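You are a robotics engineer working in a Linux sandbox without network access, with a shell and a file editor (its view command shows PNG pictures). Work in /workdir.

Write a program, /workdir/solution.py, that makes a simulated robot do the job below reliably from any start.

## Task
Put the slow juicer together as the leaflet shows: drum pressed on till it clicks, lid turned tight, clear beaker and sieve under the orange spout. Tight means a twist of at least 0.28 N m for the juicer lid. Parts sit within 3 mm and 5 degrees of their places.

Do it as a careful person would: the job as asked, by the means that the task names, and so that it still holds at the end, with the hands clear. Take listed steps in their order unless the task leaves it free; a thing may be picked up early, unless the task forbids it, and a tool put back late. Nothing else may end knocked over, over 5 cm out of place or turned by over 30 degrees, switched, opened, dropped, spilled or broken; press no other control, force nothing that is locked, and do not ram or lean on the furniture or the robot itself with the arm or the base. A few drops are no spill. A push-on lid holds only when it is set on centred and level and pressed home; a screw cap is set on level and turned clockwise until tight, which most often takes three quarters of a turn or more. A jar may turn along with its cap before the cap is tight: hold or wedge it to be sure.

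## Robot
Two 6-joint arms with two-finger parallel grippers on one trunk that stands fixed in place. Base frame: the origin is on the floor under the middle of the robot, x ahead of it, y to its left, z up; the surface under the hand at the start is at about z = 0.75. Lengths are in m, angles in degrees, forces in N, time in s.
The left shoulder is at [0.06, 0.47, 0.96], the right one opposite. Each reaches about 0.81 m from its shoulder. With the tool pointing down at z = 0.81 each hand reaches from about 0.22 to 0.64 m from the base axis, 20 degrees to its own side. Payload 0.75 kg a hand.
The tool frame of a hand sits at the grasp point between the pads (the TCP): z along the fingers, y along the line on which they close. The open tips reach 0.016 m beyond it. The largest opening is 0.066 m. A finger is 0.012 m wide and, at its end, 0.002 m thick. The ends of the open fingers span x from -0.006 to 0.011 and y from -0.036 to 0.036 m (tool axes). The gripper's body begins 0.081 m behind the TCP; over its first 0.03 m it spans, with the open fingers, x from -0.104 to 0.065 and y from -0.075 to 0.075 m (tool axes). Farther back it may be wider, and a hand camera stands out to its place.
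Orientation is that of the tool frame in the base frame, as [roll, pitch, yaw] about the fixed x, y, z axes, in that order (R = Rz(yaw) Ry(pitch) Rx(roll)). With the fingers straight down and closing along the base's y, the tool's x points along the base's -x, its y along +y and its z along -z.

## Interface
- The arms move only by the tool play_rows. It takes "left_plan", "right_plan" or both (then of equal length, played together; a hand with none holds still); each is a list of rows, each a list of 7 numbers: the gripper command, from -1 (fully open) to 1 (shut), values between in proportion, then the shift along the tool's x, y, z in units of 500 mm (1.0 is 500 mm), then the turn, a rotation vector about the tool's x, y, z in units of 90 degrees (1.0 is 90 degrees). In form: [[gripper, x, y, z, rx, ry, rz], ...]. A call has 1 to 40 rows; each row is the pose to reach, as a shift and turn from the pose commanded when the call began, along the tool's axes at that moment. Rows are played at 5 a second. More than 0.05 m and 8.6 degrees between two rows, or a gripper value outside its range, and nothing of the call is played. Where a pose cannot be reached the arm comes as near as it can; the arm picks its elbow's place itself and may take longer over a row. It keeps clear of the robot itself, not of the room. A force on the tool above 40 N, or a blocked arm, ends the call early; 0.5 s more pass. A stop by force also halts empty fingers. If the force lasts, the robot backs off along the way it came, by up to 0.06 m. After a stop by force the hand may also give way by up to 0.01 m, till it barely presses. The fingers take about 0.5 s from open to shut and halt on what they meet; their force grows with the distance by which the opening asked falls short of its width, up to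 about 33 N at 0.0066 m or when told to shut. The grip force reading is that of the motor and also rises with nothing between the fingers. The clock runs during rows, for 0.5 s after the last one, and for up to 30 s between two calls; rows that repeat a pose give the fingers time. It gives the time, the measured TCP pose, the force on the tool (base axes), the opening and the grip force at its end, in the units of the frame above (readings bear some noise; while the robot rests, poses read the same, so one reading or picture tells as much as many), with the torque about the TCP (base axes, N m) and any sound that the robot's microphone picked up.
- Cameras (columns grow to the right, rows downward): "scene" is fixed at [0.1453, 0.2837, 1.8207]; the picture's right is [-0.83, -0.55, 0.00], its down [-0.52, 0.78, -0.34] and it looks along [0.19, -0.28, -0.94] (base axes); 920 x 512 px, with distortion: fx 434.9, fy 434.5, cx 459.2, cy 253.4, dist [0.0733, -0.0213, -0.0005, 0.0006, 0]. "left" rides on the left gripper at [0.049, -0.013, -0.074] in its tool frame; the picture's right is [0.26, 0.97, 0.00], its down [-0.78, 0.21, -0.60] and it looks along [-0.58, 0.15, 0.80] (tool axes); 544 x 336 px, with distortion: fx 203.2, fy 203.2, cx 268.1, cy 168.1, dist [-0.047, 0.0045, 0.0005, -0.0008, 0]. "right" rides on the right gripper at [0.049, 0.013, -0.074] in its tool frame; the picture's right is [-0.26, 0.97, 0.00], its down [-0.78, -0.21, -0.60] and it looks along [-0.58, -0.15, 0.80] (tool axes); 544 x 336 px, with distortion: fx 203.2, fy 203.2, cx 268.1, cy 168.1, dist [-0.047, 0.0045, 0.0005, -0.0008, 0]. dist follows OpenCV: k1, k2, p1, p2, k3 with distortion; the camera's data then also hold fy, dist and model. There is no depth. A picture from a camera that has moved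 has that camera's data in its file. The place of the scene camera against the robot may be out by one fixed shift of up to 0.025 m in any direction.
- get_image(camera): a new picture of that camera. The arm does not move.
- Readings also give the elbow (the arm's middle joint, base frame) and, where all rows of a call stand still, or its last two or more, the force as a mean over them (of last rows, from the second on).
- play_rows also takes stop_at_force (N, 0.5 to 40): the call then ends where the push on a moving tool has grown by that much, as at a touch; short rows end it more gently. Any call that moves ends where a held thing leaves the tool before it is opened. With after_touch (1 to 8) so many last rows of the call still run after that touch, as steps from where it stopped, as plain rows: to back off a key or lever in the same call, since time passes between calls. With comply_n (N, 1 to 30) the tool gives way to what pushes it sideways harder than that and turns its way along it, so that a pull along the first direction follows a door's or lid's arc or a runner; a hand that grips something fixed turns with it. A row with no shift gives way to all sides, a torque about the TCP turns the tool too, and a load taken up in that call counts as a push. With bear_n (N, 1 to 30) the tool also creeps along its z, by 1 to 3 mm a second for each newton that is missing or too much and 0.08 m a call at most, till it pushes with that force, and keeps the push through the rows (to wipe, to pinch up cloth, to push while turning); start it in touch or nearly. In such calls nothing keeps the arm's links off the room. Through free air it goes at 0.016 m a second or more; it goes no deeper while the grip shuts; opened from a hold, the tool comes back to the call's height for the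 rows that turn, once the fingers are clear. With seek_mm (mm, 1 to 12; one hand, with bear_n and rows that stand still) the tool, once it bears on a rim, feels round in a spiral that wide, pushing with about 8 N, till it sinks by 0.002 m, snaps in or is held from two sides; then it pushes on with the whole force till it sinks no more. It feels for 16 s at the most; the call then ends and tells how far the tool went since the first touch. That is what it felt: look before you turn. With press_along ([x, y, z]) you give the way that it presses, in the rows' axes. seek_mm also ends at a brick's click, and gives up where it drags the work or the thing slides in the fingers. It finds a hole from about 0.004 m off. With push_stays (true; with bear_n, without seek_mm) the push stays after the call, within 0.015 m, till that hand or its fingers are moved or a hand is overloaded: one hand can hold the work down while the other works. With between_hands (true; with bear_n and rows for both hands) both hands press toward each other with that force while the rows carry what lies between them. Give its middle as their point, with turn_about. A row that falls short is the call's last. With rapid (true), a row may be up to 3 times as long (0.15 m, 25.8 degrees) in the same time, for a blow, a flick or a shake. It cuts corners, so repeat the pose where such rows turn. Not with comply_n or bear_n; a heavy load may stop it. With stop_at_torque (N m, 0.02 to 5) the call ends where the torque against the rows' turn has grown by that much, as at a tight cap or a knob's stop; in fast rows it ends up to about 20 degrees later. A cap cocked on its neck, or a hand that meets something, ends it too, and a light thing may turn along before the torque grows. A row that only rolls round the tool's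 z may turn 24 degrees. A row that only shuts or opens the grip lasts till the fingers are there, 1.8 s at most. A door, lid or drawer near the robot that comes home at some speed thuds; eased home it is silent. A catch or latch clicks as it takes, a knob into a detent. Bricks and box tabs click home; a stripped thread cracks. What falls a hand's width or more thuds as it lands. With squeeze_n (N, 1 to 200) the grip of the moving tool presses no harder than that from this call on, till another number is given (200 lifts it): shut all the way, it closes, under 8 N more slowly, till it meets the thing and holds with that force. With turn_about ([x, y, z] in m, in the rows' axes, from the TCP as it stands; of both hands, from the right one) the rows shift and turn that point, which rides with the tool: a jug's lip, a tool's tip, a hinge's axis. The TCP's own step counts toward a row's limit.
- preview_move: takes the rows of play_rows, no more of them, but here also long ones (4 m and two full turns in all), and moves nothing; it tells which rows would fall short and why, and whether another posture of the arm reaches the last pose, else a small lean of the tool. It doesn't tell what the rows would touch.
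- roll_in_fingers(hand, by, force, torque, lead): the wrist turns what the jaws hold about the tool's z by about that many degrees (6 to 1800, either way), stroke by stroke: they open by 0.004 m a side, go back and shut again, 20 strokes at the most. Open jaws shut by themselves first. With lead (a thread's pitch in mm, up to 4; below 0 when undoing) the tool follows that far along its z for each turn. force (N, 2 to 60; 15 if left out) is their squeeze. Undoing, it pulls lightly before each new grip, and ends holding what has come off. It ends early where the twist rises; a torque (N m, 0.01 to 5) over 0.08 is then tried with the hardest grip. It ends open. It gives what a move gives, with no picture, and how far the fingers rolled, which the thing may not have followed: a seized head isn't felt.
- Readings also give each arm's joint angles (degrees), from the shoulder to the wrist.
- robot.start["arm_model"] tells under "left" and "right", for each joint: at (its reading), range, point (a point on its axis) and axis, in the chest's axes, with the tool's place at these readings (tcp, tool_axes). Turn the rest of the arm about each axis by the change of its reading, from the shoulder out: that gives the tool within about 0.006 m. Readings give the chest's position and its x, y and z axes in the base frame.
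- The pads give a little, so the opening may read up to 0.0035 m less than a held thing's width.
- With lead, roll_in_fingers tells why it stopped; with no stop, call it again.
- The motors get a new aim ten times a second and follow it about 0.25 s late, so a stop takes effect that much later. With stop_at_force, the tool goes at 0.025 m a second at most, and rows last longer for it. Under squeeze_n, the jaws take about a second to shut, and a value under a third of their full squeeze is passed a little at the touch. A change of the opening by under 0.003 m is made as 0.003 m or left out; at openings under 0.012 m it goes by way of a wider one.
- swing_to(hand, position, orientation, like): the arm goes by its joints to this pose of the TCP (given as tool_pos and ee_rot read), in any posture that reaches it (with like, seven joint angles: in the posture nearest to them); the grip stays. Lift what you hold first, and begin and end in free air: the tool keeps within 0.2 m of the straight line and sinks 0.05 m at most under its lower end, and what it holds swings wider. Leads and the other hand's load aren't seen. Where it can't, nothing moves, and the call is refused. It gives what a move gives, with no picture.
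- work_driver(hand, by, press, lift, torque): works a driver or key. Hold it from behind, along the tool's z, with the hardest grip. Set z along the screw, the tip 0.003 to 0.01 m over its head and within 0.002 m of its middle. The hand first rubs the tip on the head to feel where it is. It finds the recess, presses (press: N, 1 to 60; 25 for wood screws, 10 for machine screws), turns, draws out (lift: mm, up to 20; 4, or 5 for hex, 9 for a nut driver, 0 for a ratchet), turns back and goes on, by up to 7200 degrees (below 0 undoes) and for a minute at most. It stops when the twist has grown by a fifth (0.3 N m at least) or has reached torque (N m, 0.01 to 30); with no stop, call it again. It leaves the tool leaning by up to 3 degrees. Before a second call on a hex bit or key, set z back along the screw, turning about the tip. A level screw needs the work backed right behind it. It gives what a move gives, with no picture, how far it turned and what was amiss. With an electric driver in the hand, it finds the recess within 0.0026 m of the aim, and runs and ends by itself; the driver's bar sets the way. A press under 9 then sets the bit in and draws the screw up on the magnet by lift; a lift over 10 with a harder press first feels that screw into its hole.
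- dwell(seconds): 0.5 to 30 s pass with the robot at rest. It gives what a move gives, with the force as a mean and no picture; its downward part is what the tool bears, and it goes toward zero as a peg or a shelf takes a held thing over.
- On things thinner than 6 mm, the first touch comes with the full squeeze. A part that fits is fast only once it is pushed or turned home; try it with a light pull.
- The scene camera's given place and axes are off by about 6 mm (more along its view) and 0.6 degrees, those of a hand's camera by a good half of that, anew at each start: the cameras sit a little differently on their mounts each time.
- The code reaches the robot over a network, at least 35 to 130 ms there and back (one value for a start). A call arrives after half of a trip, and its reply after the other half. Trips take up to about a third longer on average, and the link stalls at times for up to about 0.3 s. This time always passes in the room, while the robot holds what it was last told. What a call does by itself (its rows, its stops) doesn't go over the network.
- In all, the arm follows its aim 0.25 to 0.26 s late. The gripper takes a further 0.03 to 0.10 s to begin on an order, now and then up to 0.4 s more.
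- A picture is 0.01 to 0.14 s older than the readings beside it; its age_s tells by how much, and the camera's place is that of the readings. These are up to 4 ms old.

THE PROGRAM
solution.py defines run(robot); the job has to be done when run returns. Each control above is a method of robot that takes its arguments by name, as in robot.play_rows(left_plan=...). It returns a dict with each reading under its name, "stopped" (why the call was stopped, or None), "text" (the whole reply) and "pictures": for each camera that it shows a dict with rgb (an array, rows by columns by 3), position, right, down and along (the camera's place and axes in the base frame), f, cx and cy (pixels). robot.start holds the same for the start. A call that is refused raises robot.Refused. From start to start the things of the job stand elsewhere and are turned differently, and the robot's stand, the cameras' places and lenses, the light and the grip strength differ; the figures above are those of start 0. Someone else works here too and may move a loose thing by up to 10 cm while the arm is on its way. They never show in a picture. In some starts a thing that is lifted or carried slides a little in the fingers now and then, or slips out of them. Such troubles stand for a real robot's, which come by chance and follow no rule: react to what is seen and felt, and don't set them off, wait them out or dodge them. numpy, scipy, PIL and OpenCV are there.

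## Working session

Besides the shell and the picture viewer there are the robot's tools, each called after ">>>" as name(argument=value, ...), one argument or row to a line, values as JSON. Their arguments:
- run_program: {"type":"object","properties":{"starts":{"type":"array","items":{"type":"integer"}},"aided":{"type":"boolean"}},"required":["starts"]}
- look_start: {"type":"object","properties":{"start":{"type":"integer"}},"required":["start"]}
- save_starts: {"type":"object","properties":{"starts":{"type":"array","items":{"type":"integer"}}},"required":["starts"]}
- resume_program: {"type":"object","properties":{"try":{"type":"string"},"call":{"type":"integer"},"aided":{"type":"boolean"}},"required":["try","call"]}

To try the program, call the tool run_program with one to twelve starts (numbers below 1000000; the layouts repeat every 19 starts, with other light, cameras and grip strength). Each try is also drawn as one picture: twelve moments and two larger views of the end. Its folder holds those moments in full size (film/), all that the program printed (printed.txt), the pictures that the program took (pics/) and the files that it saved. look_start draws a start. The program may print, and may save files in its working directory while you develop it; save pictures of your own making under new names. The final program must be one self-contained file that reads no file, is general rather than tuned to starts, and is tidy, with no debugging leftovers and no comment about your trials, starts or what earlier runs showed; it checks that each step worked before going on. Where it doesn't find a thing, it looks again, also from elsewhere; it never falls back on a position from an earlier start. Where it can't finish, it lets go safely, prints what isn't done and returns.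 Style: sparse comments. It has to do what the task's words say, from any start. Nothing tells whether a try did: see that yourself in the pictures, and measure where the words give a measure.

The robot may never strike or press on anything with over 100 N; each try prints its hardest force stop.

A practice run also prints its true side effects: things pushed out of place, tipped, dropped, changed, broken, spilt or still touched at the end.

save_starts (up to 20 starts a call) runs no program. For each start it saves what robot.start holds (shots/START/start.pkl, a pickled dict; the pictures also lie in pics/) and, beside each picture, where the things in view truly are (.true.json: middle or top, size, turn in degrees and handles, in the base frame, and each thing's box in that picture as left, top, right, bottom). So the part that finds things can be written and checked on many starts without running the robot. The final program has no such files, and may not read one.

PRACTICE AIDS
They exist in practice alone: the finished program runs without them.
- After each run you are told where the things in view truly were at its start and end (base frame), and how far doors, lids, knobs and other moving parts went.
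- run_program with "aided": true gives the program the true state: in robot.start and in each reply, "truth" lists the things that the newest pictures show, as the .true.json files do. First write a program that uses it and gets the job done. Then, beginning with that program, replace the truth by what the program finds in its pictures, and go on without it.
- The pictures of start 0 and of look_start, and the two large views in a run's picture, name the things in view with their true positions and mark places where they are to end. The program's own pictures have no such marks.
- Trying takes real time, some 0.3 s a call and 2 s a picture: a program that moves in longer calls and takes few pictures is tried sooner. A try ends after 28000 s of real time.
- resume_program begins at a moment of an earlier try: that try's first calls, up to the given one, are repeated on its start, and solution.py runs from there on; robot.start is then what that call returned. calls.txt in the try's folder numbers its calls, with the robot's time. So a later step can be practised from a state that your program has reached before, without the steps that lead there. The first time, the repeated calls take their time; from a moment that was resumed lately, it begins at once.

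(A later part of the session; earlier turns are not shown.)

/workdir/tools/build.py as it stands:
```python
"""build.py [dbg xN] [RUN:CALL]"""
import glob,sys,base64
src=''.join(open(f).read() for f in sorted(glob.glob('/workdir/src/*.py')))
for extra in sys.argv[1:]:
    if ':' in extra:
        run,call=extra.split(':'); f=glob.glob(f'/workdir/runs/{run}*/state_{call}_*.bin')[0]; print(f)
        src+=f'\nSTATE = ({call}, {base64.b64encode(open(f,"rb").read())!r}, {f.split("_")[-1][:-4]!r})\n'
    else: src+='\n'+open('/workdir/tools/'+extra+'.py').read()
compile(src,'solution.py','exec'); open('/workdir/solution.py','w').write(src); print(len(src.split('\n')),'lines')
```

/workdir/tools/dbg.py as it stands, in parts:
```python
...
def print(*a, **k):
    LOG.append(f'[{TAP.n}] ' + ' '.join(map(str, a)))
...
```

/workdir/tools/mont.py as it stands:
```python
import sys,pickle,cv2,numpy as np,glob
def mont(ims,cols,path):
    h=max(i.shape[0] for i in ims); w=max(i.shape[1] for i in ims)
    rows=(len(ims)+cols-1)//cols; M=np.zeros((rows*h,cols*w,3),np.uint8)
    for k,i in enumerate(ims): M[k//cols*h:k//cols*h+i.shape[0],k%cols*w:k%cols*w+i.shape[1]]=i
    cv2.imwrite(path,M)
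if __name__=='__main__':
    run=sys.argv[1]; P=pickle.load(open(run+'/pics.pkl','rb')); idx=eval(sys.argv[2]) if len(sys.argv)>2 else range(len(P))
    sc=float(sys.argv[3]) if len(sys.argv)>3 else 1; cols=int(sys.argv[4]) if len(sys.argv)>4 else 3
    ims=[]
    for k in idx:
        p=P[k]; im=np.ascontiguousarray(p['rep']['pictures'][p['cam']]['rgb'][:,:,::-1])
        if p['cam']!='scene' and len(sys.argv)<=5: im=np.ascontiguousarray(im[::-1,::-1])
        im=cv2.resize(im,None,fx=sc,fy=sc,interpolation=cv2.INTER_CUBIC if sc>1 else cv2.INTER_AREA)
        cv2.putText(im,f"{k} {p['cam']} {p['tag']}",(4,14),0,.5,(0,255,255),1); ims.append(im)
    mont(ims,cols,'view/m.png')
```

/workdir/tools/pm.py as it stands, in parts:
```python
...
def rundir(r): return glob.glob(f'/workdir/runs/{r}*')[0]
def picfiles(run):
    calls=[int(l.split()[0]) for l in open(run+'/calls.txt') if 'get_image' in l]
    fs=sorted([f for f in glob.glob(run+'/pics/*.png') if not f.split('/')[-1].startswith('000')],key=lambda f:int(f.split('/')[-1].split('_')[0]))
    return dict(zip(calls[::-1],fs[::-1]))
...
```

```bash
cd /workdir; python3 tools/build.py; rm -rf src_v060; cp -r src src_v060; cp solution.py tools/solution_v060.py; awk 'length>120' solution.py | wc -l; python3 -m pyflakes solution.py 2>&1 | head; grep -n "open(\|TAP\|truth\|pickle" solution.py | grep -v "self.open\|def open"; head -30 solution.py
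```

```text
1630 lines
0
python3.13: No module named pyflakes
"""Puts the slow juicer together with two soft arms, guided by edge models of its parts."""
import re
from operator import itemgetter

import cv2
import numpy as np
from scipy.spatial import ConvexHull
from scipy.spatial.transform import Rotation

MM, DEG = 0.001, np.pi / 180
TABLE = 0.75
UP = np.array([0.0, 0.0, 1.0])
norm, first = np.linalg.norm, itemgetter(0)


# ---------------------------------------------------------------- poses

def pose(p=(0, 0, 0), R=np.eye(3)):
    T = np.eye(4)
    T[:3, :3], T[:3, 3] = R, p
    return T


def turn(axis, degrees):
    c, s, R = np.cos(degrees * DEG), np.sin(degrees * DEG), np.eye(3)
    i, j = {'x': (1, 2), 'y': (2, 0), 'z': (0, 1)}[axis]
    R[i, i], R[i, j], R[j, i], R[j, j] = c, -s, s, c
    return R
```

>>> run_program(
  starts=[132,133,134,135,136,137,138,139,140,141,142,143],
)

```text
start 132: the program ran to its end; ended at 981 s after 497 calls; force stops 0; side effects: none; picture: runs/060_start132/film.png
truly, at the start (base frame, m): slow juicer base middle [0.5, 0.055, 0.813], turned -90.0 degrees; green wiper cage middle [0.427, 0.282, 0.781], turned -91.0 degrees; clear juice beaker middle [0.319, 0.49, 0.786], turned -91.0 degrees; froth sieve middle [0.317, 0.396, 0.769], turned -91.0 degrees; orange seal middle [0.316, 0.314, 0.759], turned -91.0 degrees; cone strainer middle [0.442, -0.282, 0.786], turned -91.0 degrees; black pulp beaker middle [0.441, -0.376, 0.786], turned -91.0 degrees; brown auger middle [0.326, -0.165, 0.788], turned -91.0 degrees; cream feed cone middle [0.331, -0.257, 0.771], turned -91.0 degrees; black pusher middle [0.329, -0.351, 0.79], turned -91.0 degrees; juicing drum middle [0.43, 0.439, 0.779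], turned -91.0 degrees; juicer lid middle [0.438, -0.172, 0.796], turned -91.0 degrees; right juicer tray middle [0.386, -0.266, 0.756], turned -91.0 degrees; bar spoon middle [0.525, -0.31, 0.754], turned 88.0 degrees; juicer leaflet middle [0.705, 0.055, 0.883], turned -90.0 degrees; blue ice cream ball middle [0.613, -0.22, 0.779], turned -10.0 degrees
truly, at the end (base frame, m): slow juicer base middle [0.342, 0.059, 0.813], turned -89.0 degrees; green wiper cage middle [0.342, 0.059, 0.883], turned -122.0 degrees; clear juice beaker middle [0.338, 0.153, 0.794], turned -121.0 degrees; froth sieve middle [0.338, 0.153, 0.819], turned -161.0 degrees; cone strainer middle [0.342, 0.058, 0.888], turned -40.0 degrees; black pulp beaker middle [0.343, -0.035, 0.794], turned -51.0 degrees; brown auger middle [0.342, 0.059, 0.9], turned -60.0 degrees; cream feed cone middle [0.342, 0.06, 0.979], turned -56.0 degrees; black pusher middle [0.342, 0.061, 0.975], turned -74.0 degrees; juicing drum middle [0.341, 0.06, 0.875], turned -88.0 degrees; juicer lid middle [0.342, 0.059, 0.932], turned 179.0 degrees; left juicer tray middle [0.375, 0.385, 0.756], turned -91.0 degrees; paper straw middle [0.572, 0.631, 0.858], turned -84.0 degrees; paper straw middle [0.545, 0.68, 0.858], turned 145.0 degrees; right juicer tray middle [0.387, -0.266, 0.756], turned -91.0 degrees; paper straw middle [0.552, 0.686, 0.858], turned 134.0 degrees
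The lid is tight: 0.96 N m after 96 degrees.
Pusher: it is not where it was.
Pusher: it does not sit in its place.
The juicer is put together.

start 133: the program ran to its end; ended at 947 s after 502 calls; force stops 0; side effects: none; picture: runs/060_start133/film.png
truly, at the start (base frame, m): slow juicer base middle [0.55, 0.055, 0.813], turned -90.0 degrees; green wiper cage middle [0.487, 0.29, 0.781], turned -90.0 degrees; clear juice beaker middle [0.376, 0.497, 0.786], turned -90.0 degrees; froth sieve middle [0.375, 0.403, 0.769], turned -90.0 degrees; orange seal middle [0.375, 0.321, 0.759], turned -90.0 degrees; cone strainer middle [0.484, -0.308, 0.786], turned -91.0 degrees; black pulp beaker middle [0.483, -0.402, 0.786], turned -91.0 degrees; brown auger middle [0.369, -0.189, 0.788], turned -91.0 degrees; cream feed cone middle [0.373, -0.281, 0.771], turned -91.0 degrees; black pusher middle [0.371, -0.375, 0.79], turned -91.0 degrees; juicing drum middle [0.488, 0.447, 0.779], turned -90.0 degrees; juicer lid middle [0.48, -0.197, 0.796], turned -91.0 degrees; right juicer tray middle [0.429, -0.291, 0.756], turned -91.0 degrees; left juicer tray middle [0.433, 0.392, 0.756], turned -90.0 degrees; bar spoon middle [0.575, -0.31, 0.754], turned 88.0 degrees; juicer leaflet middle [0.755, 0.055, 0.883], turned -90.0 degrees
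truly, at the end (base frame, m): slow juicer base middle [0.399, 0.052, 0.813], turned -89.0 degrees; green wiper cage middle [0.401, 0.052, 0.883], turned -123.0 degrees; clear juice beaker middle [0.397, 0.146, 0.794], turned -130.0 degrees; froth sieve middle [0.397, 0.146, 0.819], turned -95.0 degrees; orange seal middle [0.399, 0.052, 0.86], turned -111.0 degrees; cone strainer middle [0.4, 0.053, 0.888], turned -81.0 degrees; black pulp beaker middle [0.4, -0.041, 0.794], turned -41.0 degrees; brown auger middle [0.399, 0.052, 0.9], turned -101.0 degrees; cream feed cone middle [0.399, 0.052, 0.979], turned -46.0 degrees; black pusher middle [0.398, 0.052, 0.975], turned -82.0 degrees; juicing drum middle [0.399, 0.053, 0.875], turned -89.0 degrees; juicer lid middle [0.399, 0.052, 0.932], turned -131.0 degrees; left juicer tray middle [0.433, 0.392, 0.756], turned -90.0 degrees; right juicer tray middle [0.429, -0.291, 0.756], turned -91.0 degrees
truly, parts that move: window handle turns from 0 (shut) to 90 (open) degrees: 0 at the start, 0 to 0 on the way, 0 at the end
The lid is tight: 0.89 N m after 96 degrees.
Pusher: it is not where it was.
The juicer is put together.

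start 134: the program ran to its end; ended at 945 s after 487 calls; force stops 0; side effects: none; picture: runs/060_start134/film.png
truly, at the start (base frame, m): slow juicer base middle [0.6, 0.055, 0.813], turned -90.0 degrees; green wiper cage middle [0.549, 0.258, 0.781], turned -90.0 degrees; clear juice beaker middle [0.437, 0.464, 0.786], turned -90.0 degrees; froth sieve middle [0.437, 0.37, 0.769], turned -90.0 degrees; orange seal middle [0.437, 0.288, 0.759], turned -90.0 degrees; cone strainer middle [0.531, -0.292, 0.786], turned -91.0 degrees; black pulp beaker middle [0.531, -0.386, 0.786], turned -91.0 degrees; brown auger middle [0.414, -0.175, 0.788], turned -91.0 degrees; cream feed cone middle [0.42, -0.267, 0.771], turned -91.0 degrees; black pusher middle [0.419, -0.361, 0.79], turned -91.0 degrees; juicing drum middle [0.549, 0.415, 0.779], turned -90.0 degrees; juicer lid middle [0.526, -0.182, 0.796], turned -91.0 degrees; right juicer tray middle [0.475, -0.275, 0.756], turned -91.0 degrees; bar spoon middle [0.625, -0.31, 0.754], turned 88.0 degrees; left juicer tray middle [0.495, 0.36, 0.756], turned -90.0 degrees; blue ice cream ball middle [0.713, -0.22, 0.779], turned -10.0 degrees
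truly, at the end (base frame, m): slow juicer base middle [0.433, 0.033, 0.813], turned -86.0 degrees; green wiper cage middle [0.435, 0.032, 0.883], turned -123.0 degrees; clear juice beaker middle [0.427, 0.126, 0.794], turned -120.0 degrees; froth sieve middle [0.428, 0.126, 0.819], turned -109.0 degrees; orange seal middle [0.433, 0.033, 0.86], turned -113.0 degrees; cone strainer middle [0.434, 0.032, 0.888], turned -53.0 degrees; black pulp beaker middle [0.439, -0.061, 0.794], turned -40.0 degrees; brown auger middle [0.433, 0.033, 0.9], turned -61.0 degrees; cream feed cone middle [0.434, 0.033, 0.979], turned -21.0 degrees; black pusher middle [0.434, 0.033, 0.975], turned -31.0 degrees; juicing drum middle [0.433, 0.034, 0.875], turned -86.0 degrees; juicer lid middle [0.433, 0.033, 0.932], turned -151.0 degrees; left juicer tray middle [0.495, 0.36, 0.756], turned -90.0 degrees
truly, parts that move: window handle turns from 0 (shut) to 90 (open) degrees: 0 at the start, 0 to 0 on the way, 0 at the end
Sieve: it is not where it was.
The lid is tight: 1.17 N m after 104 degrees.
The juicer is put together.

start 135: the program ran to its end; ended at 1112 s after 544 calls; force stops 0; side effects: none; picture: runs/060_start135/film.png
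truly, at the start (base frame, m): slow juicer base middle [0.55, 0.005, 0.813], turned -90.0 degrees; green wiper cage middle [0.483, 0.223, 0.781], turned -92.0 degrees; clear juice beaker middle [0.38, 0.434, 0.786], turned -92.0 degrees; froth sieve middle [0.376, 0.34, 0.769], turned -92.0 degrees; orange seal middle [0.372, 0.258, 0.759], turned -92.0 degrees; cone strainer middle [0.489, -0.337, 0.786], turned -93.0 degrees; black pulp beaker middle [0.484, -0.431, 0.786], turned -93.0 degrees; brown auger middle [0.378, -0.214, 0.788], turned -93.0 degrees; cream feed cone middle [0.379, -0.307, 0.771], turned -93.0 degrees; black pusher middle [0.373, -0.4, 0.79], turned -93.0 degrees; juicing drum middle [0.49, 0.38, 0.779], turned -92.0 degrees; juicer lid middle [0.49, -0.227, 0.796], turned -93.0 degrees; right juicer tray middle [0.434, -0.318, 0.756], turned -93.0 degrees; bar spoon middle [0.575, -0.36, 0.754], turned 88.0 degrees; blue ice cream ball middle [0.663, -0.27, 0.779], turned -10.0 degrees; green ice cream ball middle [0.681, -0.238, 0.779], turned -50.0 degrees
truly, at the end (base frame, m): slow juicer base middle [0.4, -0.001, 0.813], turned -91.0 degrees; green wiper cage middle [0.399, -0.002, 0.883], turned -117.0 degrees; clear juice beaker middle [0.401, 0.094, 0.794], turned -135.0 degrees; froth sieve middle [0.397, 0.101, 0.836], turned -137.0 degrees; cone strainer middle [0.4, -0.001, 0.888], turned -66.0 degrees; black pulp beaker middle [0.398, -0.094, 0.794], turned -43.0 degrees; brown auger middle [0.399, -0.001, 0.9], turned -84.0 degrees; cream feed cone middle [0.4, 0.0, 0.979], turned -42.0 degrees; black pusher middle [0.4, 0.0, 0.975], turned -84.0 degrees; juicing drum middle [0.4, 0.0, 0.875], turned -90.0 degrees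; juicer lid middle [0.4, -0.001, 0.932], turned -134.0 degrees; left juicer tray middle [0.433, 0.327, 0.756], turned -92.0 degrees; right juicer tray middle [0.434, -0.318, 0.756], turned -93.0 degrees; paper straw middle [0.595, 0.63, 0.858], turned 145.0 degrees; paper straw middle [0.623, 0.581, 0.858], turned -84.0 degrees; paper straw middle [0.602, 0.636, 0.858], turned 134.0 degrees
truly, parts that move: window handle turns from 0 (shut) to 90 (open) degrees: 0 at the start, 0 to 0 on the way, 0 at the end
Auger: it slipped out of the fingers.
The lid is tight: 0.90 N m after 96 degrees.
The juicer is put together.

start 136: the program ran to its end; ended at 993 s after 498 calls; force stops 0; side effects: none; picture: runs/060_start136/film.png
truly, at the start (base frame, m): slow juicer base middle [0.5, 0.005, 0.813], turned -90.0 degrees; green wiper cage middle [0.449, 0.208, 0.781], turned -90.0 degrees; clear juice beaker middle [0.337, 0.414, 0.786], turned -90.0 degrees; froth sieve middle [0.337, 0.32, 0.769], turned -90.0 degrees; orange seal middle [0.337, 0.238, 0.759], turned -90.0 degrees; cone strainer middle [0.441, -0.321, 0.786], turned -88.0 degrees; black pulp beaker middle [0.445, -0.415, 0.786], turned -88.0 degrees; brown auger middle [0.319, -0.21, 0.788], turned -88.0 degrees; cream feed cone middle [0.328, -0.301, 0.771], turned -88.0 degrees; black pusher middle [0.332, -0.395, 0.79], turned -88.0 degrees; juicing drum middle [0.449, 0.365, 0.779], turned -90.0 degrees; juicer lid middle [0.431, -0.211, 0.796], turned -88.0 degrees; right juicer tray middle [0.385, -0.307, 0.756], turned -88.0 degrees; bar spoon middle [0.525, -0.36, 0.754], turned 88.0 degrees; blue ice cream ball middle [0.613, -0.27, 0.779], turned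 -10.0 degrees; green ice cream ball middle [0.631, -0.238, 0.779], turned -50.0 degrees
truly, at the end (base frame, m): slow juicer base middle [0.364, -0.002, 0.813], turned -89.0 degrees; green wiper cage middle [0.364, -0.003, 0.883], turned -127.0 degrees; clear juice beaker middle [0.361, 0.091, 0.794], turned -110.0 degrees; froth sieve middle [0.361, 0.091, 0.819], turned -140.0 degrees; orange seal middle [0.364, -0.003, 0.86], turned -105.0 degrees; cone strainer middle [0.364, -0.003, 0.888], turned -45.0 degrees; black pulp beaker middle [0.367, -0.097, 0.794], turned -58.0 degrees; brown auger middle [0.363, -0.002, 0.9], turned -57.0 degrees; cream feed cone middle [0.364, -0.002, 0.979], turned -38.0 degrees; black pusher middle [0.364, -0.002, 0.975], turned -9.0 degrees; juicing drum middle [0.364, -0.001, 0.875], turned -88.0 degrees; juicer lid middle [0.364, -0.002, 0.932], turned -128.0 degrees; window handle middle [0.246, -0.749, 1.287], turned to 0.0 degrees (shut 0.0, open 90.0); paper straw middle [0.545, 0.63, 0.858], turned 145.0 degrees; right juicer tray middle [0.385, -0.307, 0.756], turned -88.0 degrees; left juicer tray middle [0.395, 0.31, 0.756], turned -90.0 degrees
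truly, parts that move: window handle turns from 0 (shut) to 90 (open) degrees: 0 at the start, 0 to 0 on the way, 0 at the end
The lid is tight: 0.60 N m after 104 degrees.
The juicer is put together.

start 137: the program ran to its end; ended at 951 s after 491 calls; force stops 0; side effects: none; picture: runs/060_start137/film.png
truly, at the start (base frame, m): slow juicer base middle [0.5, 0.005, 0.813], turned -90.0 degrees; green wiper cage middle [0.443, 0.236, 0.781], turned -89.0 degrees; clear juice beaker middle [0.329, 0.44, 0.786], turned -89.0 degrees; froth sieve middle [0.33, 0.346, 0.769], turned -89.0 degrees; orange seal middle [0.331, 0.264, 0.759], turned -89.0 degrees; cone strainer middle [0.451, -0.316, 0.786], turned -90.0 degrees; black pulp beaker middle [0.451, -0.41, 0.786], turned -90.0 degrees; brown auger middle [0.333, -0.2, 0.788], turned -90.0 degrees; cream feed cone middle [0.339, -0.292, 0.771], turned -90.0 degrees; black pusher middle [0.339, -0.386, 0.79], turned -90.0 degrees; juicing drum middle [0.441, 0.393, 0.779], turned -89.0 degrees; juicer lid middle [0.445, -0.206, 0.796], turned -90.0 degrees; right juicer tray middle [0.395, -0.3, 0.756], turned -90.0 degrees; left juicer tray middle [0.388, 0.337, 0.756], turned -89.0 degrees; bar spoon middle [0.525, -0.36, 0.754], turned 88.0 degrees; blue ice cream ball middle [0.613, -0.27, 0.779], turned -10.0 degrees
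truly, at the end (base frame, m): slow juicer base middle [0.35, 0.019, 0.813], turned -88.0 degrees; green wiper cage middle [0.351, 0.018, 0.883], turned -121.0 degrees; clear juice beaker middle [0.347, 0.112, 0.794], turned -105.0 degrees; froth sieve middle [0.347, 0.112, 0.819], turned -139.0 degrees; orange seal middle [0.35, 0.019, 0.86], turned -97.0 degrees; cone strainer middle [0.351, 0.019, 0.888], turned -47.0 degrees; black pulp beaker middle [0.353, -0.075, 0.794], turned -60.0 degrees; brown auger middle [0.35, 0.018, 0.9], turned -74.0 degrees; cream feed cone middle [0.35, 0.019, 0.979], turned -41.0 degrees; black pusher middle [0.351, 0.02, 0.975], turned -76.0 degrees; juicing drum middle [0.35, 0.02, 0.875], turned -87.0 degrees; juicer lid middle [0.35, 0.019, 0.932], turned -130.0 degrees; left juicer tray middle [0.388, 0.337, 0.756], turned -89.0 degrees; paper straw middle [0.545, 0.63, 0.858], turned 145.0 degrees; paper straw middle [0.573, 0.581, 0.858], turned -84.0 degrees; paper straw middle [0.552, 0.636, 0.858], turned 134.0 degrees
truly, parts that move: window handle turns from 0 (shut) to 90 (open) degrees: 0 at the start, 0 to 0 on the way, 0 at the end
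Sieve: it is not where it was.
The lid is tight: 0.78 N m after 96 degrees.
The juicer is put together.

start 138: the program ran to its end; ended at 912 s after 487 calls; force stops 0; side effects: none; picture: runs/060_start138/film.png
truly, at the start (base frame, m): slow juicer base middle [0.55, 0.005, 0.813], turned -90.0 degrees; green wiper cage middle [0.499, 0.208, 0.781], turned -90.0 degrees; clear juice beaker middle [0.387, 0.414, 0.786], turned -90.0 degrees; froth sieve middle [0.387, 0.32, 0.769], turned -90.0 degrees; orange seal middle [0.387, 0.238, 0.759], turned -90.0 degrees; cone strainer middle [0.496, -0.321, 0.786], turned -90.0 degrees; black pulp beaker middle [0.496, -0.415, 0.786], turned -90.0 degrees; brown auger middle [0.378, -0.205, 0.788], turned -90.0 degrees; cream feed cone middle [0.384, -0.297, 0.771], turned -90.0 degrees; black pusher middle [0.384, -0.391, 0.79], turned -90.0 degrees; juicing drum middle [0.499, 0.365, 0.779], turned -90.0 degrees; juicer lid middle [0.49, -0.211, 0.796], turned -90.0 degrees; right juicer tray middle [0.44, -0.305, 0.756], turned -90.0 degrees; bar spoon middle [0.575, -0.36, 0.754], turned 88.0 degrees; left juicer tray middle [0.445, 0.31, 0.756], turned -90.0 degrees; blue ice cream ball middle [0.663, -0.27, 0.779], turned -10.0 degrees
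truly, at the end (base frame, m): slow juicer base middle [0.411, 0.003, 0.813], turned -90.0 degrees; green wiper cage middle [0.411, 0.002, 0.883], turned -107.0 degrees; clear juice beaker middle [0.41, 0.096, 0.794], turned -116.0 degrees; froth sieve middle [0.409, 0.096, 0.819], turned -100.0 degrees; orange seal middle [0.411, 0.003, 0.86], turned -111.0 degrees; cone strainer middle [0.41, 0.002, 0.888], turned -48.0 degrees; black pulp beaker middle [0.411, -0.091, 0.794], turned -40.0 degrees; brown auger middle [0.411, 0.003, 0.9], turned -80.0 degrees; cream feed cone middle [0.41, 0.002, 0.979], turned -41.0 degrees; black pusher middle [0.41, 0.003, 0.975], turned -84.0 degrees; juicing drum middle [0.411, 0.004, 0.875], turned -89.0 degrees; juicer lid middle [0.411, 0.003, 0.932], turned 162.0 degrees; right juicer tray middle [0.44, -0.305, 0.756], turned -90.0 degrees; left juicer tray middle [0.445, 0.31, 0.756], turned -90.0 degrees
truly, parts that move: window handle turns from 0 (shut) to 90 (open) degrees: 0 at the start, 0 to 0 on the way, 0 at the end
The lid is tight: 1.15 N m after 108 degrees.
The juicer is put together.

start 139: the program ran to its end; ended at 903 s after 460 calls; force stops 0; side effects: none; picture: runs/060_start139/film.png
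truly, at the start (base frame, m): slow juicer base middle [0.6, -0.045, 0.813], turned -90.0 degrees; green wiper cage middle [0.531, 0.167, 0.781], turned -92.0 degrees; clear juice beaker middle [0.427, 0.378, 0.786], turned -92.0 degrees; froth sieve middle [0.423, 0.284, 0.769], turned -92.0 degrees; orange seal middle [0.42, 0.202, 0.759], turned -92.0 degrees; cone strainer middle [0.54, -0.367, 0.786], turned -87.0 degrees; black pulp beaker middle [0.545, -0.461, 0.786], turned -87.0 degrees; brown auger middle [0.417, -0.257, 0.788], turned -87.0 degrees; cream feed cone middle [0.427, -0.349, 0.771], turned -87.0 degrees; black pusher middle [0.432, -0.442, 0.79], turned -87.0 degrees; juicing drum middle [0.537, 0.324, 0.779], turned -92.0 degrees; juicer lid middle [0.529, -0.257, 0.796], turned -87.0 degrees; right juicer tray middle [0.484, -0.354, 0.756], turned -87.0 degrees; bar spoon middle [0.625, -0.41, 0.754], turned 88.0 degrees; left juicer tray middle [0.481, 0.272, 0.756], turned -92.0 degrees; blue ice cream ball middle [0.713, -0.32, 0.779], turned -10.0 degrees
truly, at the end (base frame, m): slow juicer base middle [0.46, -0.041, 0.813], turned -89.0 degrees; green wiper cage middle [0.461, -0.042, 0.883], turned -106.0 degrees; clear juice beaker middle [0.459, 0.054, 0.794], turned -122.0 degrees; froth sieve middle [0.459, 0.053, 0.819], turned -132.0 degrees; orange seal middle [0.46, -0.042, 0.86], turned -70.0 degrees; cone strainer middle [0.46, -0.042, 0.888], turned -57.0 degrees; black pulp beaker middle [0.461, -0.135, 0.794], turned -27.0 degrees; brown auger middle [0.46, -0.041, 0.9], turned -63.0 degrees; cream feed cone middle [0.461, -0.041, 0.979], turned -27.0 degrees; black pusher middle [0.461, -0.041, 0.975], turned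 -66.0 degrees; juicing drum middle [0.46, -0.04, 0.875], turned -89.0 degrees; juicer lid middle [0.46, -0.041, 0.932], turned 179.0 degrees; right juicer tray middle [0.484, -0.354, 0.756], turned -87.0 degrees
truly, parts that move: window handle turns from 0 (shut) to 90 (open) degrees: 0 at the start, 0 to 0 on the way, 0 at the end
The lid is tight: 1.32 N m after 108 degrees.
Pusher: it is not where it was.
The juicer is put together.

start 140: the program ran to its end; ended at 1029 s after 505 calls; force stops 0; side effects: none; picture: runs/060_start140/film.png
truly, at the start (base frame, m): slow juicer base middle [0.547, -0.097, 0.813], turned -90.0 degrees; green wiper cage middle [0.479, 0.129, 0.781], turned -94.0 degrees; clear juice beaker middle [0.381, 0.342, 0.786], turned -94.0 degrees; froth sieve middle [0.374, 0.248, 0.769], turned -94.0 degrees; orange seal middle [0.369, 0.167, 0.759], turned -94.0 degrees; cone strainer middle [0.492, -0.423, 0.786], turned -91.0 degrees; black pulp beaker middle [0.49, -0.517, 0.786], turned -91.0 degrees; brown auger middle [0.376, -0.305, 0.788], turned -91.0 degrees; cream feed cone middle [0.38, -0.397, 0.771], turned -91.0 degrees; black pusher middle [0.379, -0.491, 0.79], turned -91.0 degrees; juicing drum middle [0.489, 0.286, 0.779], turned -94.0 degrees; juicer lid middle [0.488, -0.313, 0.796], turned -91.0 degrees; right juicer tray middle [0.436, -0.406, 0.756], turned -91.0 degrees; left juicer tray middle [0.432, 0.235, 0.756], turned -94.0 degrees; bar spoon middle [0.575, -0.46, 0.754], turned 88.0 degrees; blue ice cream ball middle [0.663, -0.37, 0.779], turned -10.0 degrees
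truly, at the end (base frame, m): slow juicer base middle [0.396, -0.087, 0.813], turned -95.0 degrees; green wiper cage middle [0.396, -0.088, 0.883], turned -135.0 degrees; clear juice beaker middle [0.404, 0.007, 0.794], turned -103.0 degrees; froth sieve middle [0.404, 0.006, 0.819], turned -144.0 degrees; orange seal middle [0.396, -0.088, 0.86], turned -139.0 degrees; cone strainer middle [0.396, -0.087, 0.888], turned -57.0 degrees; black pulp beaker middle [0.389, -0.18, 0.794], turned -41.0 degrees; brown auger middle [0.396, -0.087, 0.9], turned -81.0 degrees; cream feed cone middle [0.397, -0.087, 0.979], turned -26.0 degrees; black pusher middle [0.397, -0.087, 0.975], turned -14.0 degrees; juicing drum middle [0.396, -0.086, 0.875], turned -95.0 degrees; juicer lid middle [0.396, -0.087, 0.932], turned 179.0 degrees; right juicer tray middle [0.436, -0.406, 0.756], turned -91.0 degrees; window handle middle [0.296, -0.849, 1.287], turned to 0.0 degrees (shut 0.0, open 90.0); paper straw middle [0.595, 0.53, 0.858], turned 145.0 degrees; paper straw middle [0.602, 0.536, 0.858], turned 134.0 degrees
truly, parts that move: window handle turns from 0 (shut) to 90 (open) degrees: 0 at the start, 0 to 0 on the way, 0 at the end
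Base: the base is not where it was; looking again.
The lid is tight: 0.74 N m after 96 degrees.
The juicer is put together.

start 141: the program ran to its end; ended at 911 s after 457 calls; force stops 0; side effects: none; picture: runs/060_start141/film.png
truly, at the start (base frame, m): slow juicer base middle [0.45, 0.005, 0.813], turned -90.0 degrees; green wiper cage middle [0.393, 0.227, 0.781], turned -88.0 degrees; clear juice beaker middle [0.274, 0.429, 0.786], turned -88.0 degrees; froth sieve middle [0.277, 0.335, 0.769], turned -88.0 degrees; orange seal middle [0.28, 0.253, 0.759], turned -88.0 degrees; cone strainer middle [0.401, -0.316, 0.786], turned -90.0 degrees; black pulp beaker middle [0.401, -0.41, 0.786], turned -90.0 degrees; brown auger middle [0.283, -0.2, 0.788], turned -90.0 degrees; cream feed cone middle [0.289, -0.292, 0.771], turned -90.0 degrees; black pusher middle [0.289, -0.386, 0.79], turned -90.0 degrees; juicing drum middle [0.388, 0.383, 0.779], turned -88.0 degrees; juicer lid middle [0.395, -0.206, 0.796], turned -90.0 degrees; right juicer tray middle [0.345, -0.3, 0.756], turned -90.0 degrees; bar spoon middle [0.475, -0.36, 0.754], turned 88.0 degrees; blue ice cream ball middle [0.563, -0.27, 0.779], turned -10.0 degrees; green ice cream ball middle [0.581, -0.238, 0.779], turned -50.0 degrees
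truly, at the end (base frame, m): slow juicer base middle [0.352, 0.013, 0.813], turned -88.0 degrees; green wiper cage middle [0.353, 0.013, 0.883], turned -118.0 degrees; clear juice beaker middle [0.35, 0.108, 0.794], turned -88.0 degrees; froth sieve middle [0.35, 0.108, 0.819], turned -149.0 degrees; orange seal middle [0.352, 0.013, 0.86], turned -103.0 degrees; cone strainer middle [0.353, 0.013, 0.888], turned -44.0 degrees; black pulp beaker middle [0.356, -0.081, 0.794], turned -70.0 degrees; brown auger middle [0.353, 0.013, 0.9], turned -60.0 degrees; cream feed cone middle [0.352, 0.013, 0.979], turned -40.0 degrees; black pusher middle [0.353, 0.013, 0.975], turned -99.0 degrees; juicing drum middle [0.352, 0.014, 0.875], turned -88.0 degrees; juicer lid middle [0.352, 0.013, 0.932], turned -130.0 degrees; paper straw middle [0.523, 0.581, 0.858], turned -84.0 degrees; paper straw middle [0.502, 0.636, 0.858], turned 134.0 degrees; paper straw middle [0.535, 0.585, 0.858], turned -50.0 degrees; paper straw middle [0.543, 0.591, 0.858], turned -37.0 degrees
truly, parts that move: window handle turns from 0 (shut) to 90 (open) degrees: 0 at the start, 0 to 0 on the way, 0 at the end
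The lid is tight: 0.87 N m after 96 degrees.
The juicer is put together.

start 142: the program ran to its end; ended at 931 s after 472 calls; force stops 0; side effects: none; picture: runs/060_start142/film.png
truly, at the start (base frame, m): slow juicer base middle [0.606, -0.046, 0.813], turned -88.0 degrees; green wiper cage middle [0.549, 0.158, 0.781], turned -90.0 degrees; clear juice beaker middle [0.437, 0.364, 0.786], turned -90.0 degrees; froth sieve middle [0.437, 0.27, 0.769], turned -90.0 degrees; orange seal middle [0.437, 0.188, 0.759], turned -90.0 degrees; cone strainer middle [0.533, -0.374, 0.786], turned -90.0 degrees; black pulp beaker middle [0.534, -0.468, 0.786], turned -90.0 degrees; brown auger middle [0.415, -0.259, 0.788], turned -90.0 degrees; cream feed cone middle [0.421, -0.351, 0.771], turned -90.0 degrees; black pusher middle [0.422, -0.445, 0.79], turned -90.0 degrees; juicing drum middle [0.549, 0.315, 0.779], turned -90.0 degrees; juicer lid middle [0.527, -0.264, 0.796], turned -90.0 degrees; right juicer tray middle [0.477, -0.359, 0.756], turned -90.0 degrees; left juicer tray middle [0.495, 0.26, 0.756], turned -90.0 degrees; bar spoon middle [0.625, -0.41, 0.754], turned 88.0 degrees; blue ice cream ball middle [0.713, -0.32, 0.779], turned -10.0 degrees
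truly, at the end (base frame, m): slow juicer base middle [0.474, -0.054, 0.813], turned -90.0 degrees; green wiper cage middle [0.474, -0.054, 0.883], turned -85.0 degrees; clear juice beaker middle [0.473, 0.041, 0.794], turned -125.0 degrees; froth sieve middle [0.472, 0.041, 0.819], turned -120.0 degrees; orange seal middle [0.474, -0.053, 0.86], turned -162.0 degrees; cone strainer middle [0.474, -0.053, 0.888], turned -53.0 degrees; black pulp beaker middle [0.476, -0.147, 0.794], turned -30.0 degrees; brown auger middle [0.474, -0.053, 0.9], turned -70.0 degrees; cream feed cone middle [0.474, -0.053, 0.979], turned -41.0 degrees; black pusher middle [0.474, -0.052, 0.975], turned -13.0 degrees; juicing drum middle [0.474, -0.053, 0.875], turned -90.0 degrees; juicer lid middle [0.474, -0.054, 0.932], turned -144.0 degrees; right juicer tray middle [0.477, -0.359, 0.756], turned -90.0 degrees
truly, parts that move: window handle turns from 0 (shut) to 90 (open) degrees: 0 at the start, 0 to 0 on the way, 0 at the end
The lid is tight: 0.96 N m after 112 degrees.
The juicer is put together.

start 143: the program ran to its end; ended at 969 s after 466 calls; force stops 0; side effects: none; picture: runs/060_start143/film.png
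truly, at the start (base frame, m): slow juicer base middle [0.61, -0.048, 0.813], turned -88.0 degrees; green wiper cage middle [0.544, 0.17, 0.781], turned -87.0 degrees; clear juice beaker middle [0.422, 0.37, 0.786], turned -87.0 degrees; froth sieve middle [0.427, 0.276, 0.769], turned -87.0 degrees; orange seal middle [0.431, 0.194, 0.759], turned -87.0 degrees; cone strainer middle [0.544, -0.373, 0.786], turned -91.0 degrees; black pulp beaker middle [0.542, -0.467, 0.786], turned -91.0 degrees; brown auger middle [0.428, -0.255, 0.788], turned -91.0 degrees; cream feed cone middle [0.432, -0.347, 0.771], turned -91.0 degrees; black pusher middle [0.431, -0.441, 0.79], turned -91.0 degrees; juicing drum middle [0.537, 0.327, 0.779], turned -87.0 degrees; juicer lid middle [0.54, -0.263, 0.796], turned -91.0 degrees; right juicer tray middle [0.488, -0.356, 0.756], turned -91.0 degrees; bar spoon middle [0.625, -0.41, 0.754], turned 88.0 degrees; left juicer tray middle [0.485, 0.269, 0.756], turned -87.0 degrees
truly, at the end (base frame, m): slow juicer base middle [0.441, -0.044, 0.813], turned -93.0 degrees; green wiper cage middle [0.442, -0.044, 0.883], turned -118.0 degrees; clear juice beaker middle [0.445, 0.05, 0.794], turned -105.0 degrees; froth sieve middle [0.444, 0.05, 0.819], turned -101.0 degrees; orange seal middle [0.441, -0.044, 0.86], turned -122.0 degrees; cone strainer middle [0.441, -0.045, 0.888], turned -55.0 degrees; black pulp beaker middle [0.436, -0.138, 0.794], turned -41.0 degrees; brown auger middle [0.441, -0.044, 0.9], turned -71.0 degrees; cream feed cone middle [0.441, -0.044, 0.979], turned -42.0 degrees; black pusher middle [0.441, -0.043, 0.975], turned -66.0 degrees; juicing drum middle [0.441, -0.043, 0.875], turned -93.0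 degrees; juicer lid middle [0.441, -0.044, 0.932], turned -146.0 degrees; right juicer tray middle [0.488, -0.356, 0.756], turned -91.0 degrees
truly, parts that move: window handle turns from 0 (shut) to 90 (open) degrees: 0 at the start, 0 to 0 on the way, 0 at the end
Base: the base is not where it was; looking again.
The lid is tight: 0.99 N m after 118 degrees.
The juicer is put together.
```

```bash
cd /workdir
ls runs/060_start135 runs/060_start135/film; ls runs/060_start135/pics | grep png | tr '\n' ' '; echo; sed -n '95,175p' runs/060_start135/calls.txt | cut -c1-110 | head -5; cat tools/pm.py
```

```text
runs/060_start135:
calls.txt
film
film.png
pics
printed.txt
solution.py

runs/060_start135/film:
00_0s.png
01_53s.png
02_87s.png
03_127s.png
04_191s.png
05_267s.png
06_338s.png
07_475s.png
08_654s.png
09_860s.png
10_953s.png
11_1112s.png
000_left.png 000_right.png 000_scene.png 005_left.png 009_right.png 012_right.png 016_left.png 019_left.png 021_left.png 025_right.png 028_right.png 030_right.png 035_left.png 037_left.png 040_left.png 046_left.png 048_left.png 051_left.png 053_left.png 055_left.png 058_left.png 066_right.png 069_right.png 071_right.png 077_right.png 079_right.png 082_right.png 084_right.png 090_right.png 092_right.png 096_left.png 098_left.png 102_right.png 104_right.png 108_left.png 110_left.png 117_left.png 120_left.png 125_left.png 131_left.png 136_left.png 139_right.png 142_right.png 147_right.png 150_right.png 155_right.png 162_right.png 168_right.png 172_left.png 174_left.png 183_left.png 185_left.png 187_left.png 194_left.png 196_left.png 201_left.png 203_left.png 206_left.png 208_left.png 216_left.png 219_left.png 221_left.png 225_left.png 231_left.png 236_left.png 239_right.png 253_left.png 255_left.png 260_left.png 262_left.png 265_left.png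 270_left.png 277_left.png 284_left.png 286_left.png 288_left.png 293_left.png 295_left.png 298_left.png 306_left.png 310_left.png 318_left.png 321_right.png 323_right.png 333_right.png 335_right.png 337_right.png 346_right.png 352_right.png 357_right.png 359_right.png 361_right.png 366_right.png 373_right.png 375_right.png 377_right.png 380_left.png 382_left.png 384_left.png 387_left.png 389_left.png 391_left.png 394_right.png 396_right.png 398_right.png 400_right.png 402_right.png 405_right.png 407_right.png 409_right.png 411_right.png 414_left.png 416_left.png 418_left.png 422_right.png 424_right.png 433_right.png 435_right.png 437_right.png 449_right.png 457_right.png 461_right.png 463_right.png 465_right.png 473_right.png 475_right.png 477_right.png 485_right.png 490_right.png 495_right.png 497_right.png 521_right.png 530_right.png 532_right.png 539_right.png 541_right.png 547_right.png 555_right.png 559_right.png 561_right.png 563_right.png 570_right.png 573_right.png 575_right.png 581_right.png 591_right.png 595_right.png 
95 213.8 s play_rows
96 213.9 s get_image
97 216.6 s play_rows
98 218.5 s play_rows
99 220.1 s play_rows
"""pm.py RUN "calls" scale cols [crop x0,y0,x1,y1]: montage of a run's pictures"""
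import cv2,glob,sys,numpy as np
sys.path.insert(0,'/workdir/tools')
from mont import mont
def rundir(r): return glob.glob(f'/workdir/runs/{r}*')[0]
def picfiles(run):
    calls=[int(l.split()[0]) for l in open(run+'/calls.txt') if 'get_image' in l]
    fs=sorted([f for f in glob.glob(run+'/pics/*.png') if not f.split('/')[-1].startswith('000')],key=lambda f:int(f.split('/')[-1].split('_')[0]))
    return dict(zip(calls[::-1],fs[::-1]))
if __name__=='__main__':
  run=rundir(sys.argv[1]); ims=[]; F=picfiles(run)
  sc=float(sys.argv[3]) if len(sys.argv)>3 else 1; cols=int(sys.argv[4]) if len(sys.argv)>4 else 3
  for k in eval(sys.argv[2]):
    if k in F:
        f=F[k]; im=cv2.imread(f)
        if 'scene' not in f: im=im[::-1,::-1].copy()
        if len(sys.argv)>5: x0,y0,x1,y1=eval(sys.argv[5]); im=im[y0:y1,x0:x1]
        im=(255*(im/255.)**.8).astype(np.uint8)
        im=cv2.resize(im,None,fx=sc,fy=sc,interpolation=cv2.INTER_CUBIC if sc>1 else cv2.INTER_AREA); cv2.putText(im,f'{k} '+f.split('_')[-1][:-4],(4,14),0,.5,(0,255,255),1); ims.append(im)
  mont(ims,cols,'/workdir/view/m.png')
```

View /workdir/runs/060_start135/film.png

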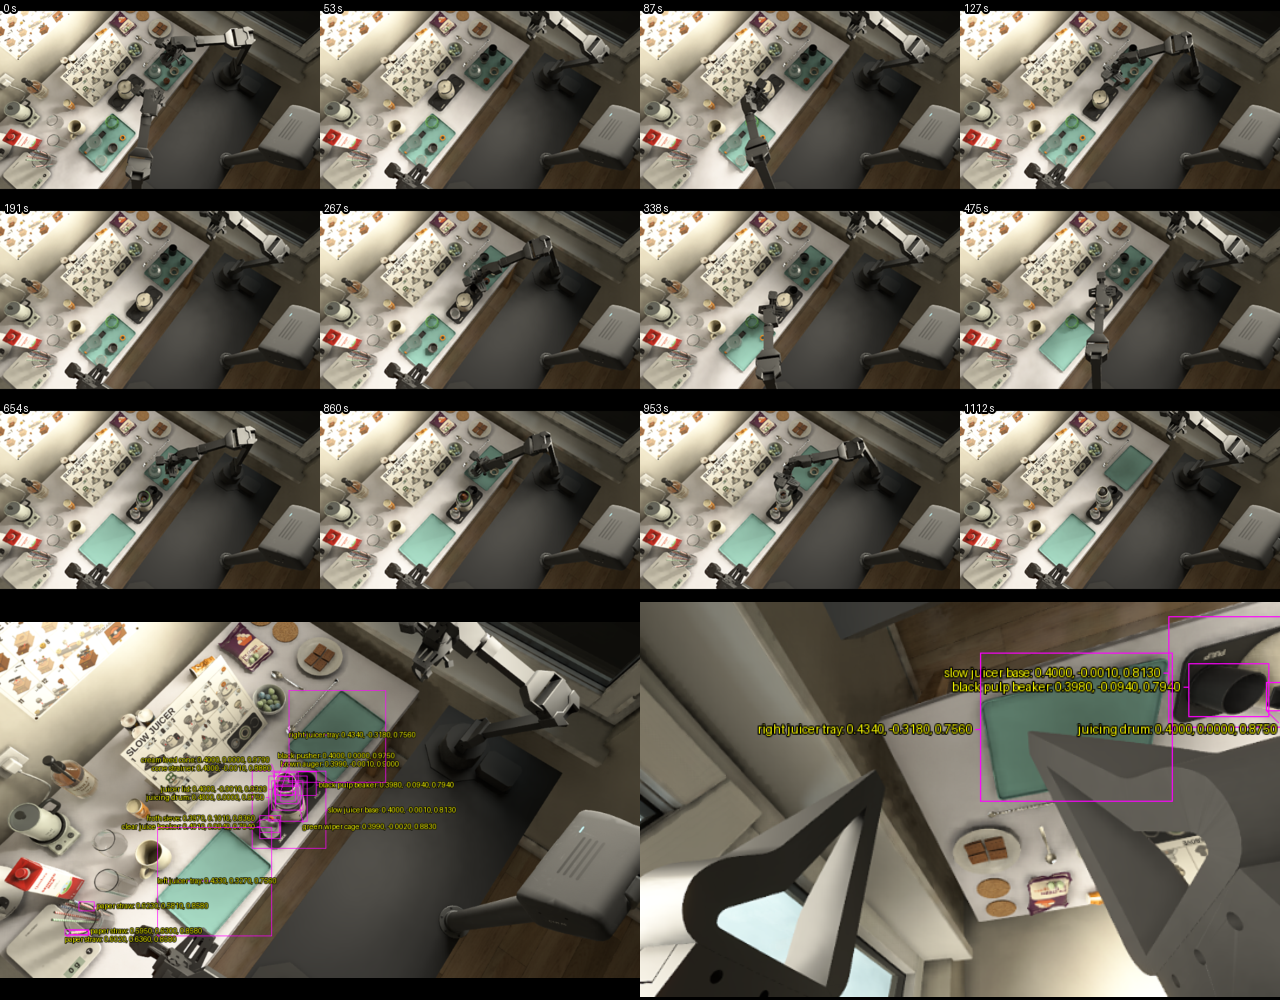

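```bash
cd /workdir/tools; grep get_image ../runs/060_start135/calls.txt | awk '{printf "%s(%d) ", $1, $2}'; echo; python3 - <<'E'
from pm import *
F=picfiles(rundir('060_start135')); print([(k,f[-9:-4][0]) for k,f in sorted(F.items()) if 135<k<225])
E
```

```text
4(6) 7(14) 9(19) 12(33) 14(36) 16(41) 19(56) 21(59) 23(63) 26(81) 28(84) 30(87) 35(95) 37(97) 39(99) 41(101) 43(103) 45(106) 51(123) 53(126) 55(129) 60(137) 62(139) 64(142) 66(144) 71(152) 73(156) 76(167) 78(170) 81(180) 83(184) 86(193) 88(196) 94(206) 96(213) 101(221) 106(233) 110(239) 113(249) 115(251) 120(260) 122(266) 127(274) 133(287) 139(297) 142(307) 144(309) 152(322) 154(328) 156(331) 162(339) 164(342) 169(350) 171(353) 173(357) 175(360) 183(373) 185(379) 187(383) 191(389) 197(398) 201(406) 204(419) 216(452) 218(455) 223(465) 225(471) 227(475) 232(483) 239(494) 245(503) 247(509) 249(512) 254(520) 256(525) 258(529) 266(542) 270(549) 277(560) 280(572) 282(574) 291(588) 293(594) 295(598) 304(614) 309(623) 314(632) 316(639) 318(642) 323(650) 329(660) 331(663) 333(667) 336(678) 338(681) 340(685) 342(692) 344(695) 346(700) 349(709) 351(712) 353(716) 355(723) 357(726) 359(730) 361(736) 363(740) 365(744) 368(757) 370(760) 372(764) 375(777) 377(780) 386(794) 388(799) 390(803) 401(822) 409(836) 413(843) 415(849) 417(852) 424(864) 426(870) 428(874) 436(888) 441(897) 445(905) 447(912) 470(953) 479(977) 481(979) 488(992) 490(1000) 495(1010) 503(1024) 507(1031) 509(1040) 511(1043) 518(1054) 520(1061) 522(1065) 528(1076) 538(1094) 542(1102) 
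[(139, 'r'), (142, '_'), (144, '_'), (152, '_'), (154, '_'), (156, '_'), (162, '_'), (164, '_'), (169, '_'), (171, '_'), (173, '_'), (175, '_'), (183, '_'), (185, '_'), (187, '_'), (191, '_'), (197, '_'), (201, '_'), (204, 'r'), (216, '_'), (218, '_'), (223, '_')]
```

```bash
cd /workdir/tools; python3 pm.py 060_start135 "[152,154,156,162,164,169,171,173,175]" .85 3
```

```text
(no output)
```

View /workdir/view/m.png

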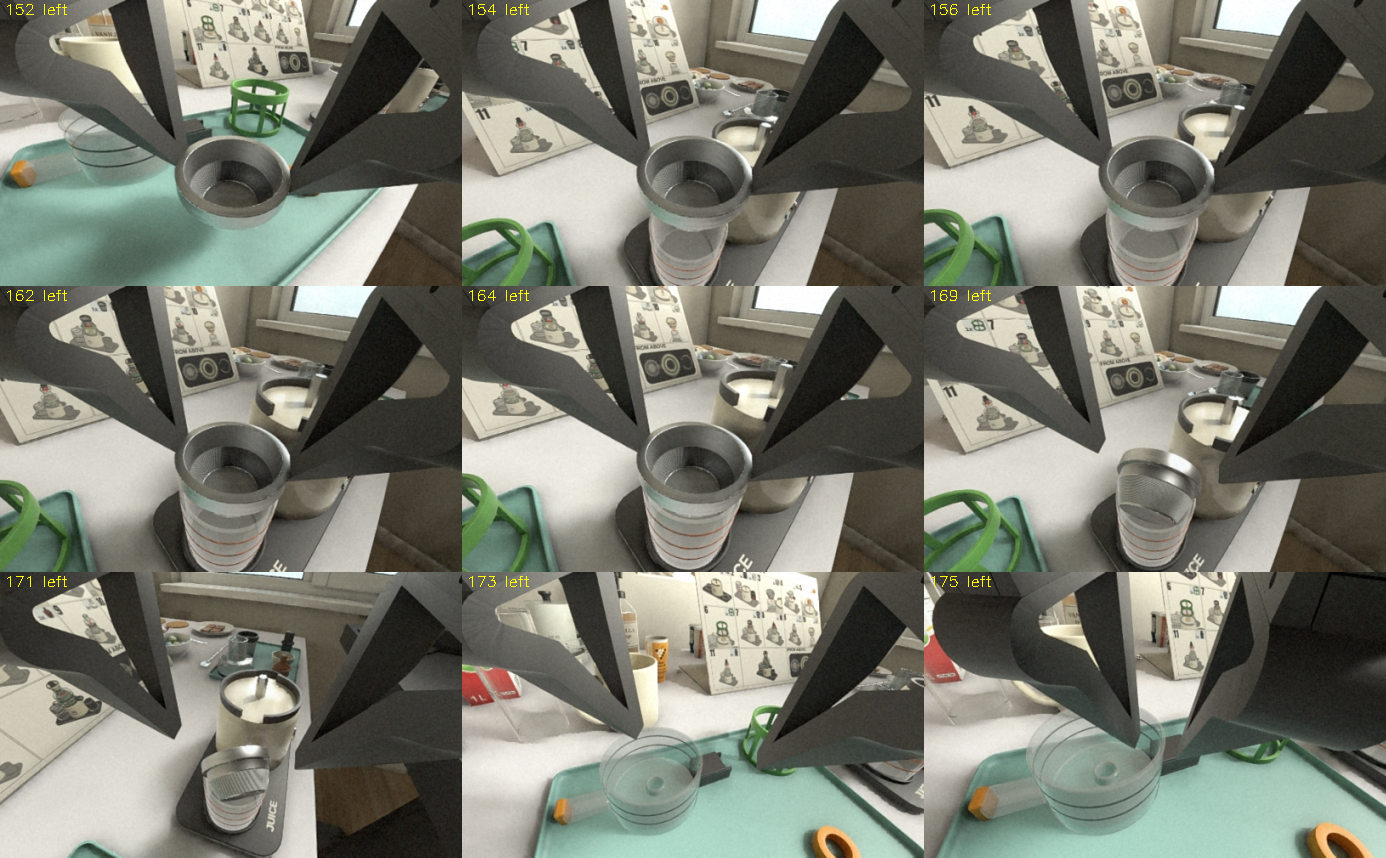

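```bash
cd /workdir/tools; python3 - <<'E'
import os,pickle
print(os.path.exists('/workdir/shots/135'))
E
```

```text
False
```

>>> save_starts(
  starts=[135],
)

```text
shots/135: start.pkl, pics/000_scene.true.json, pics/000_right.true.json, pics/000_left.true.json
```

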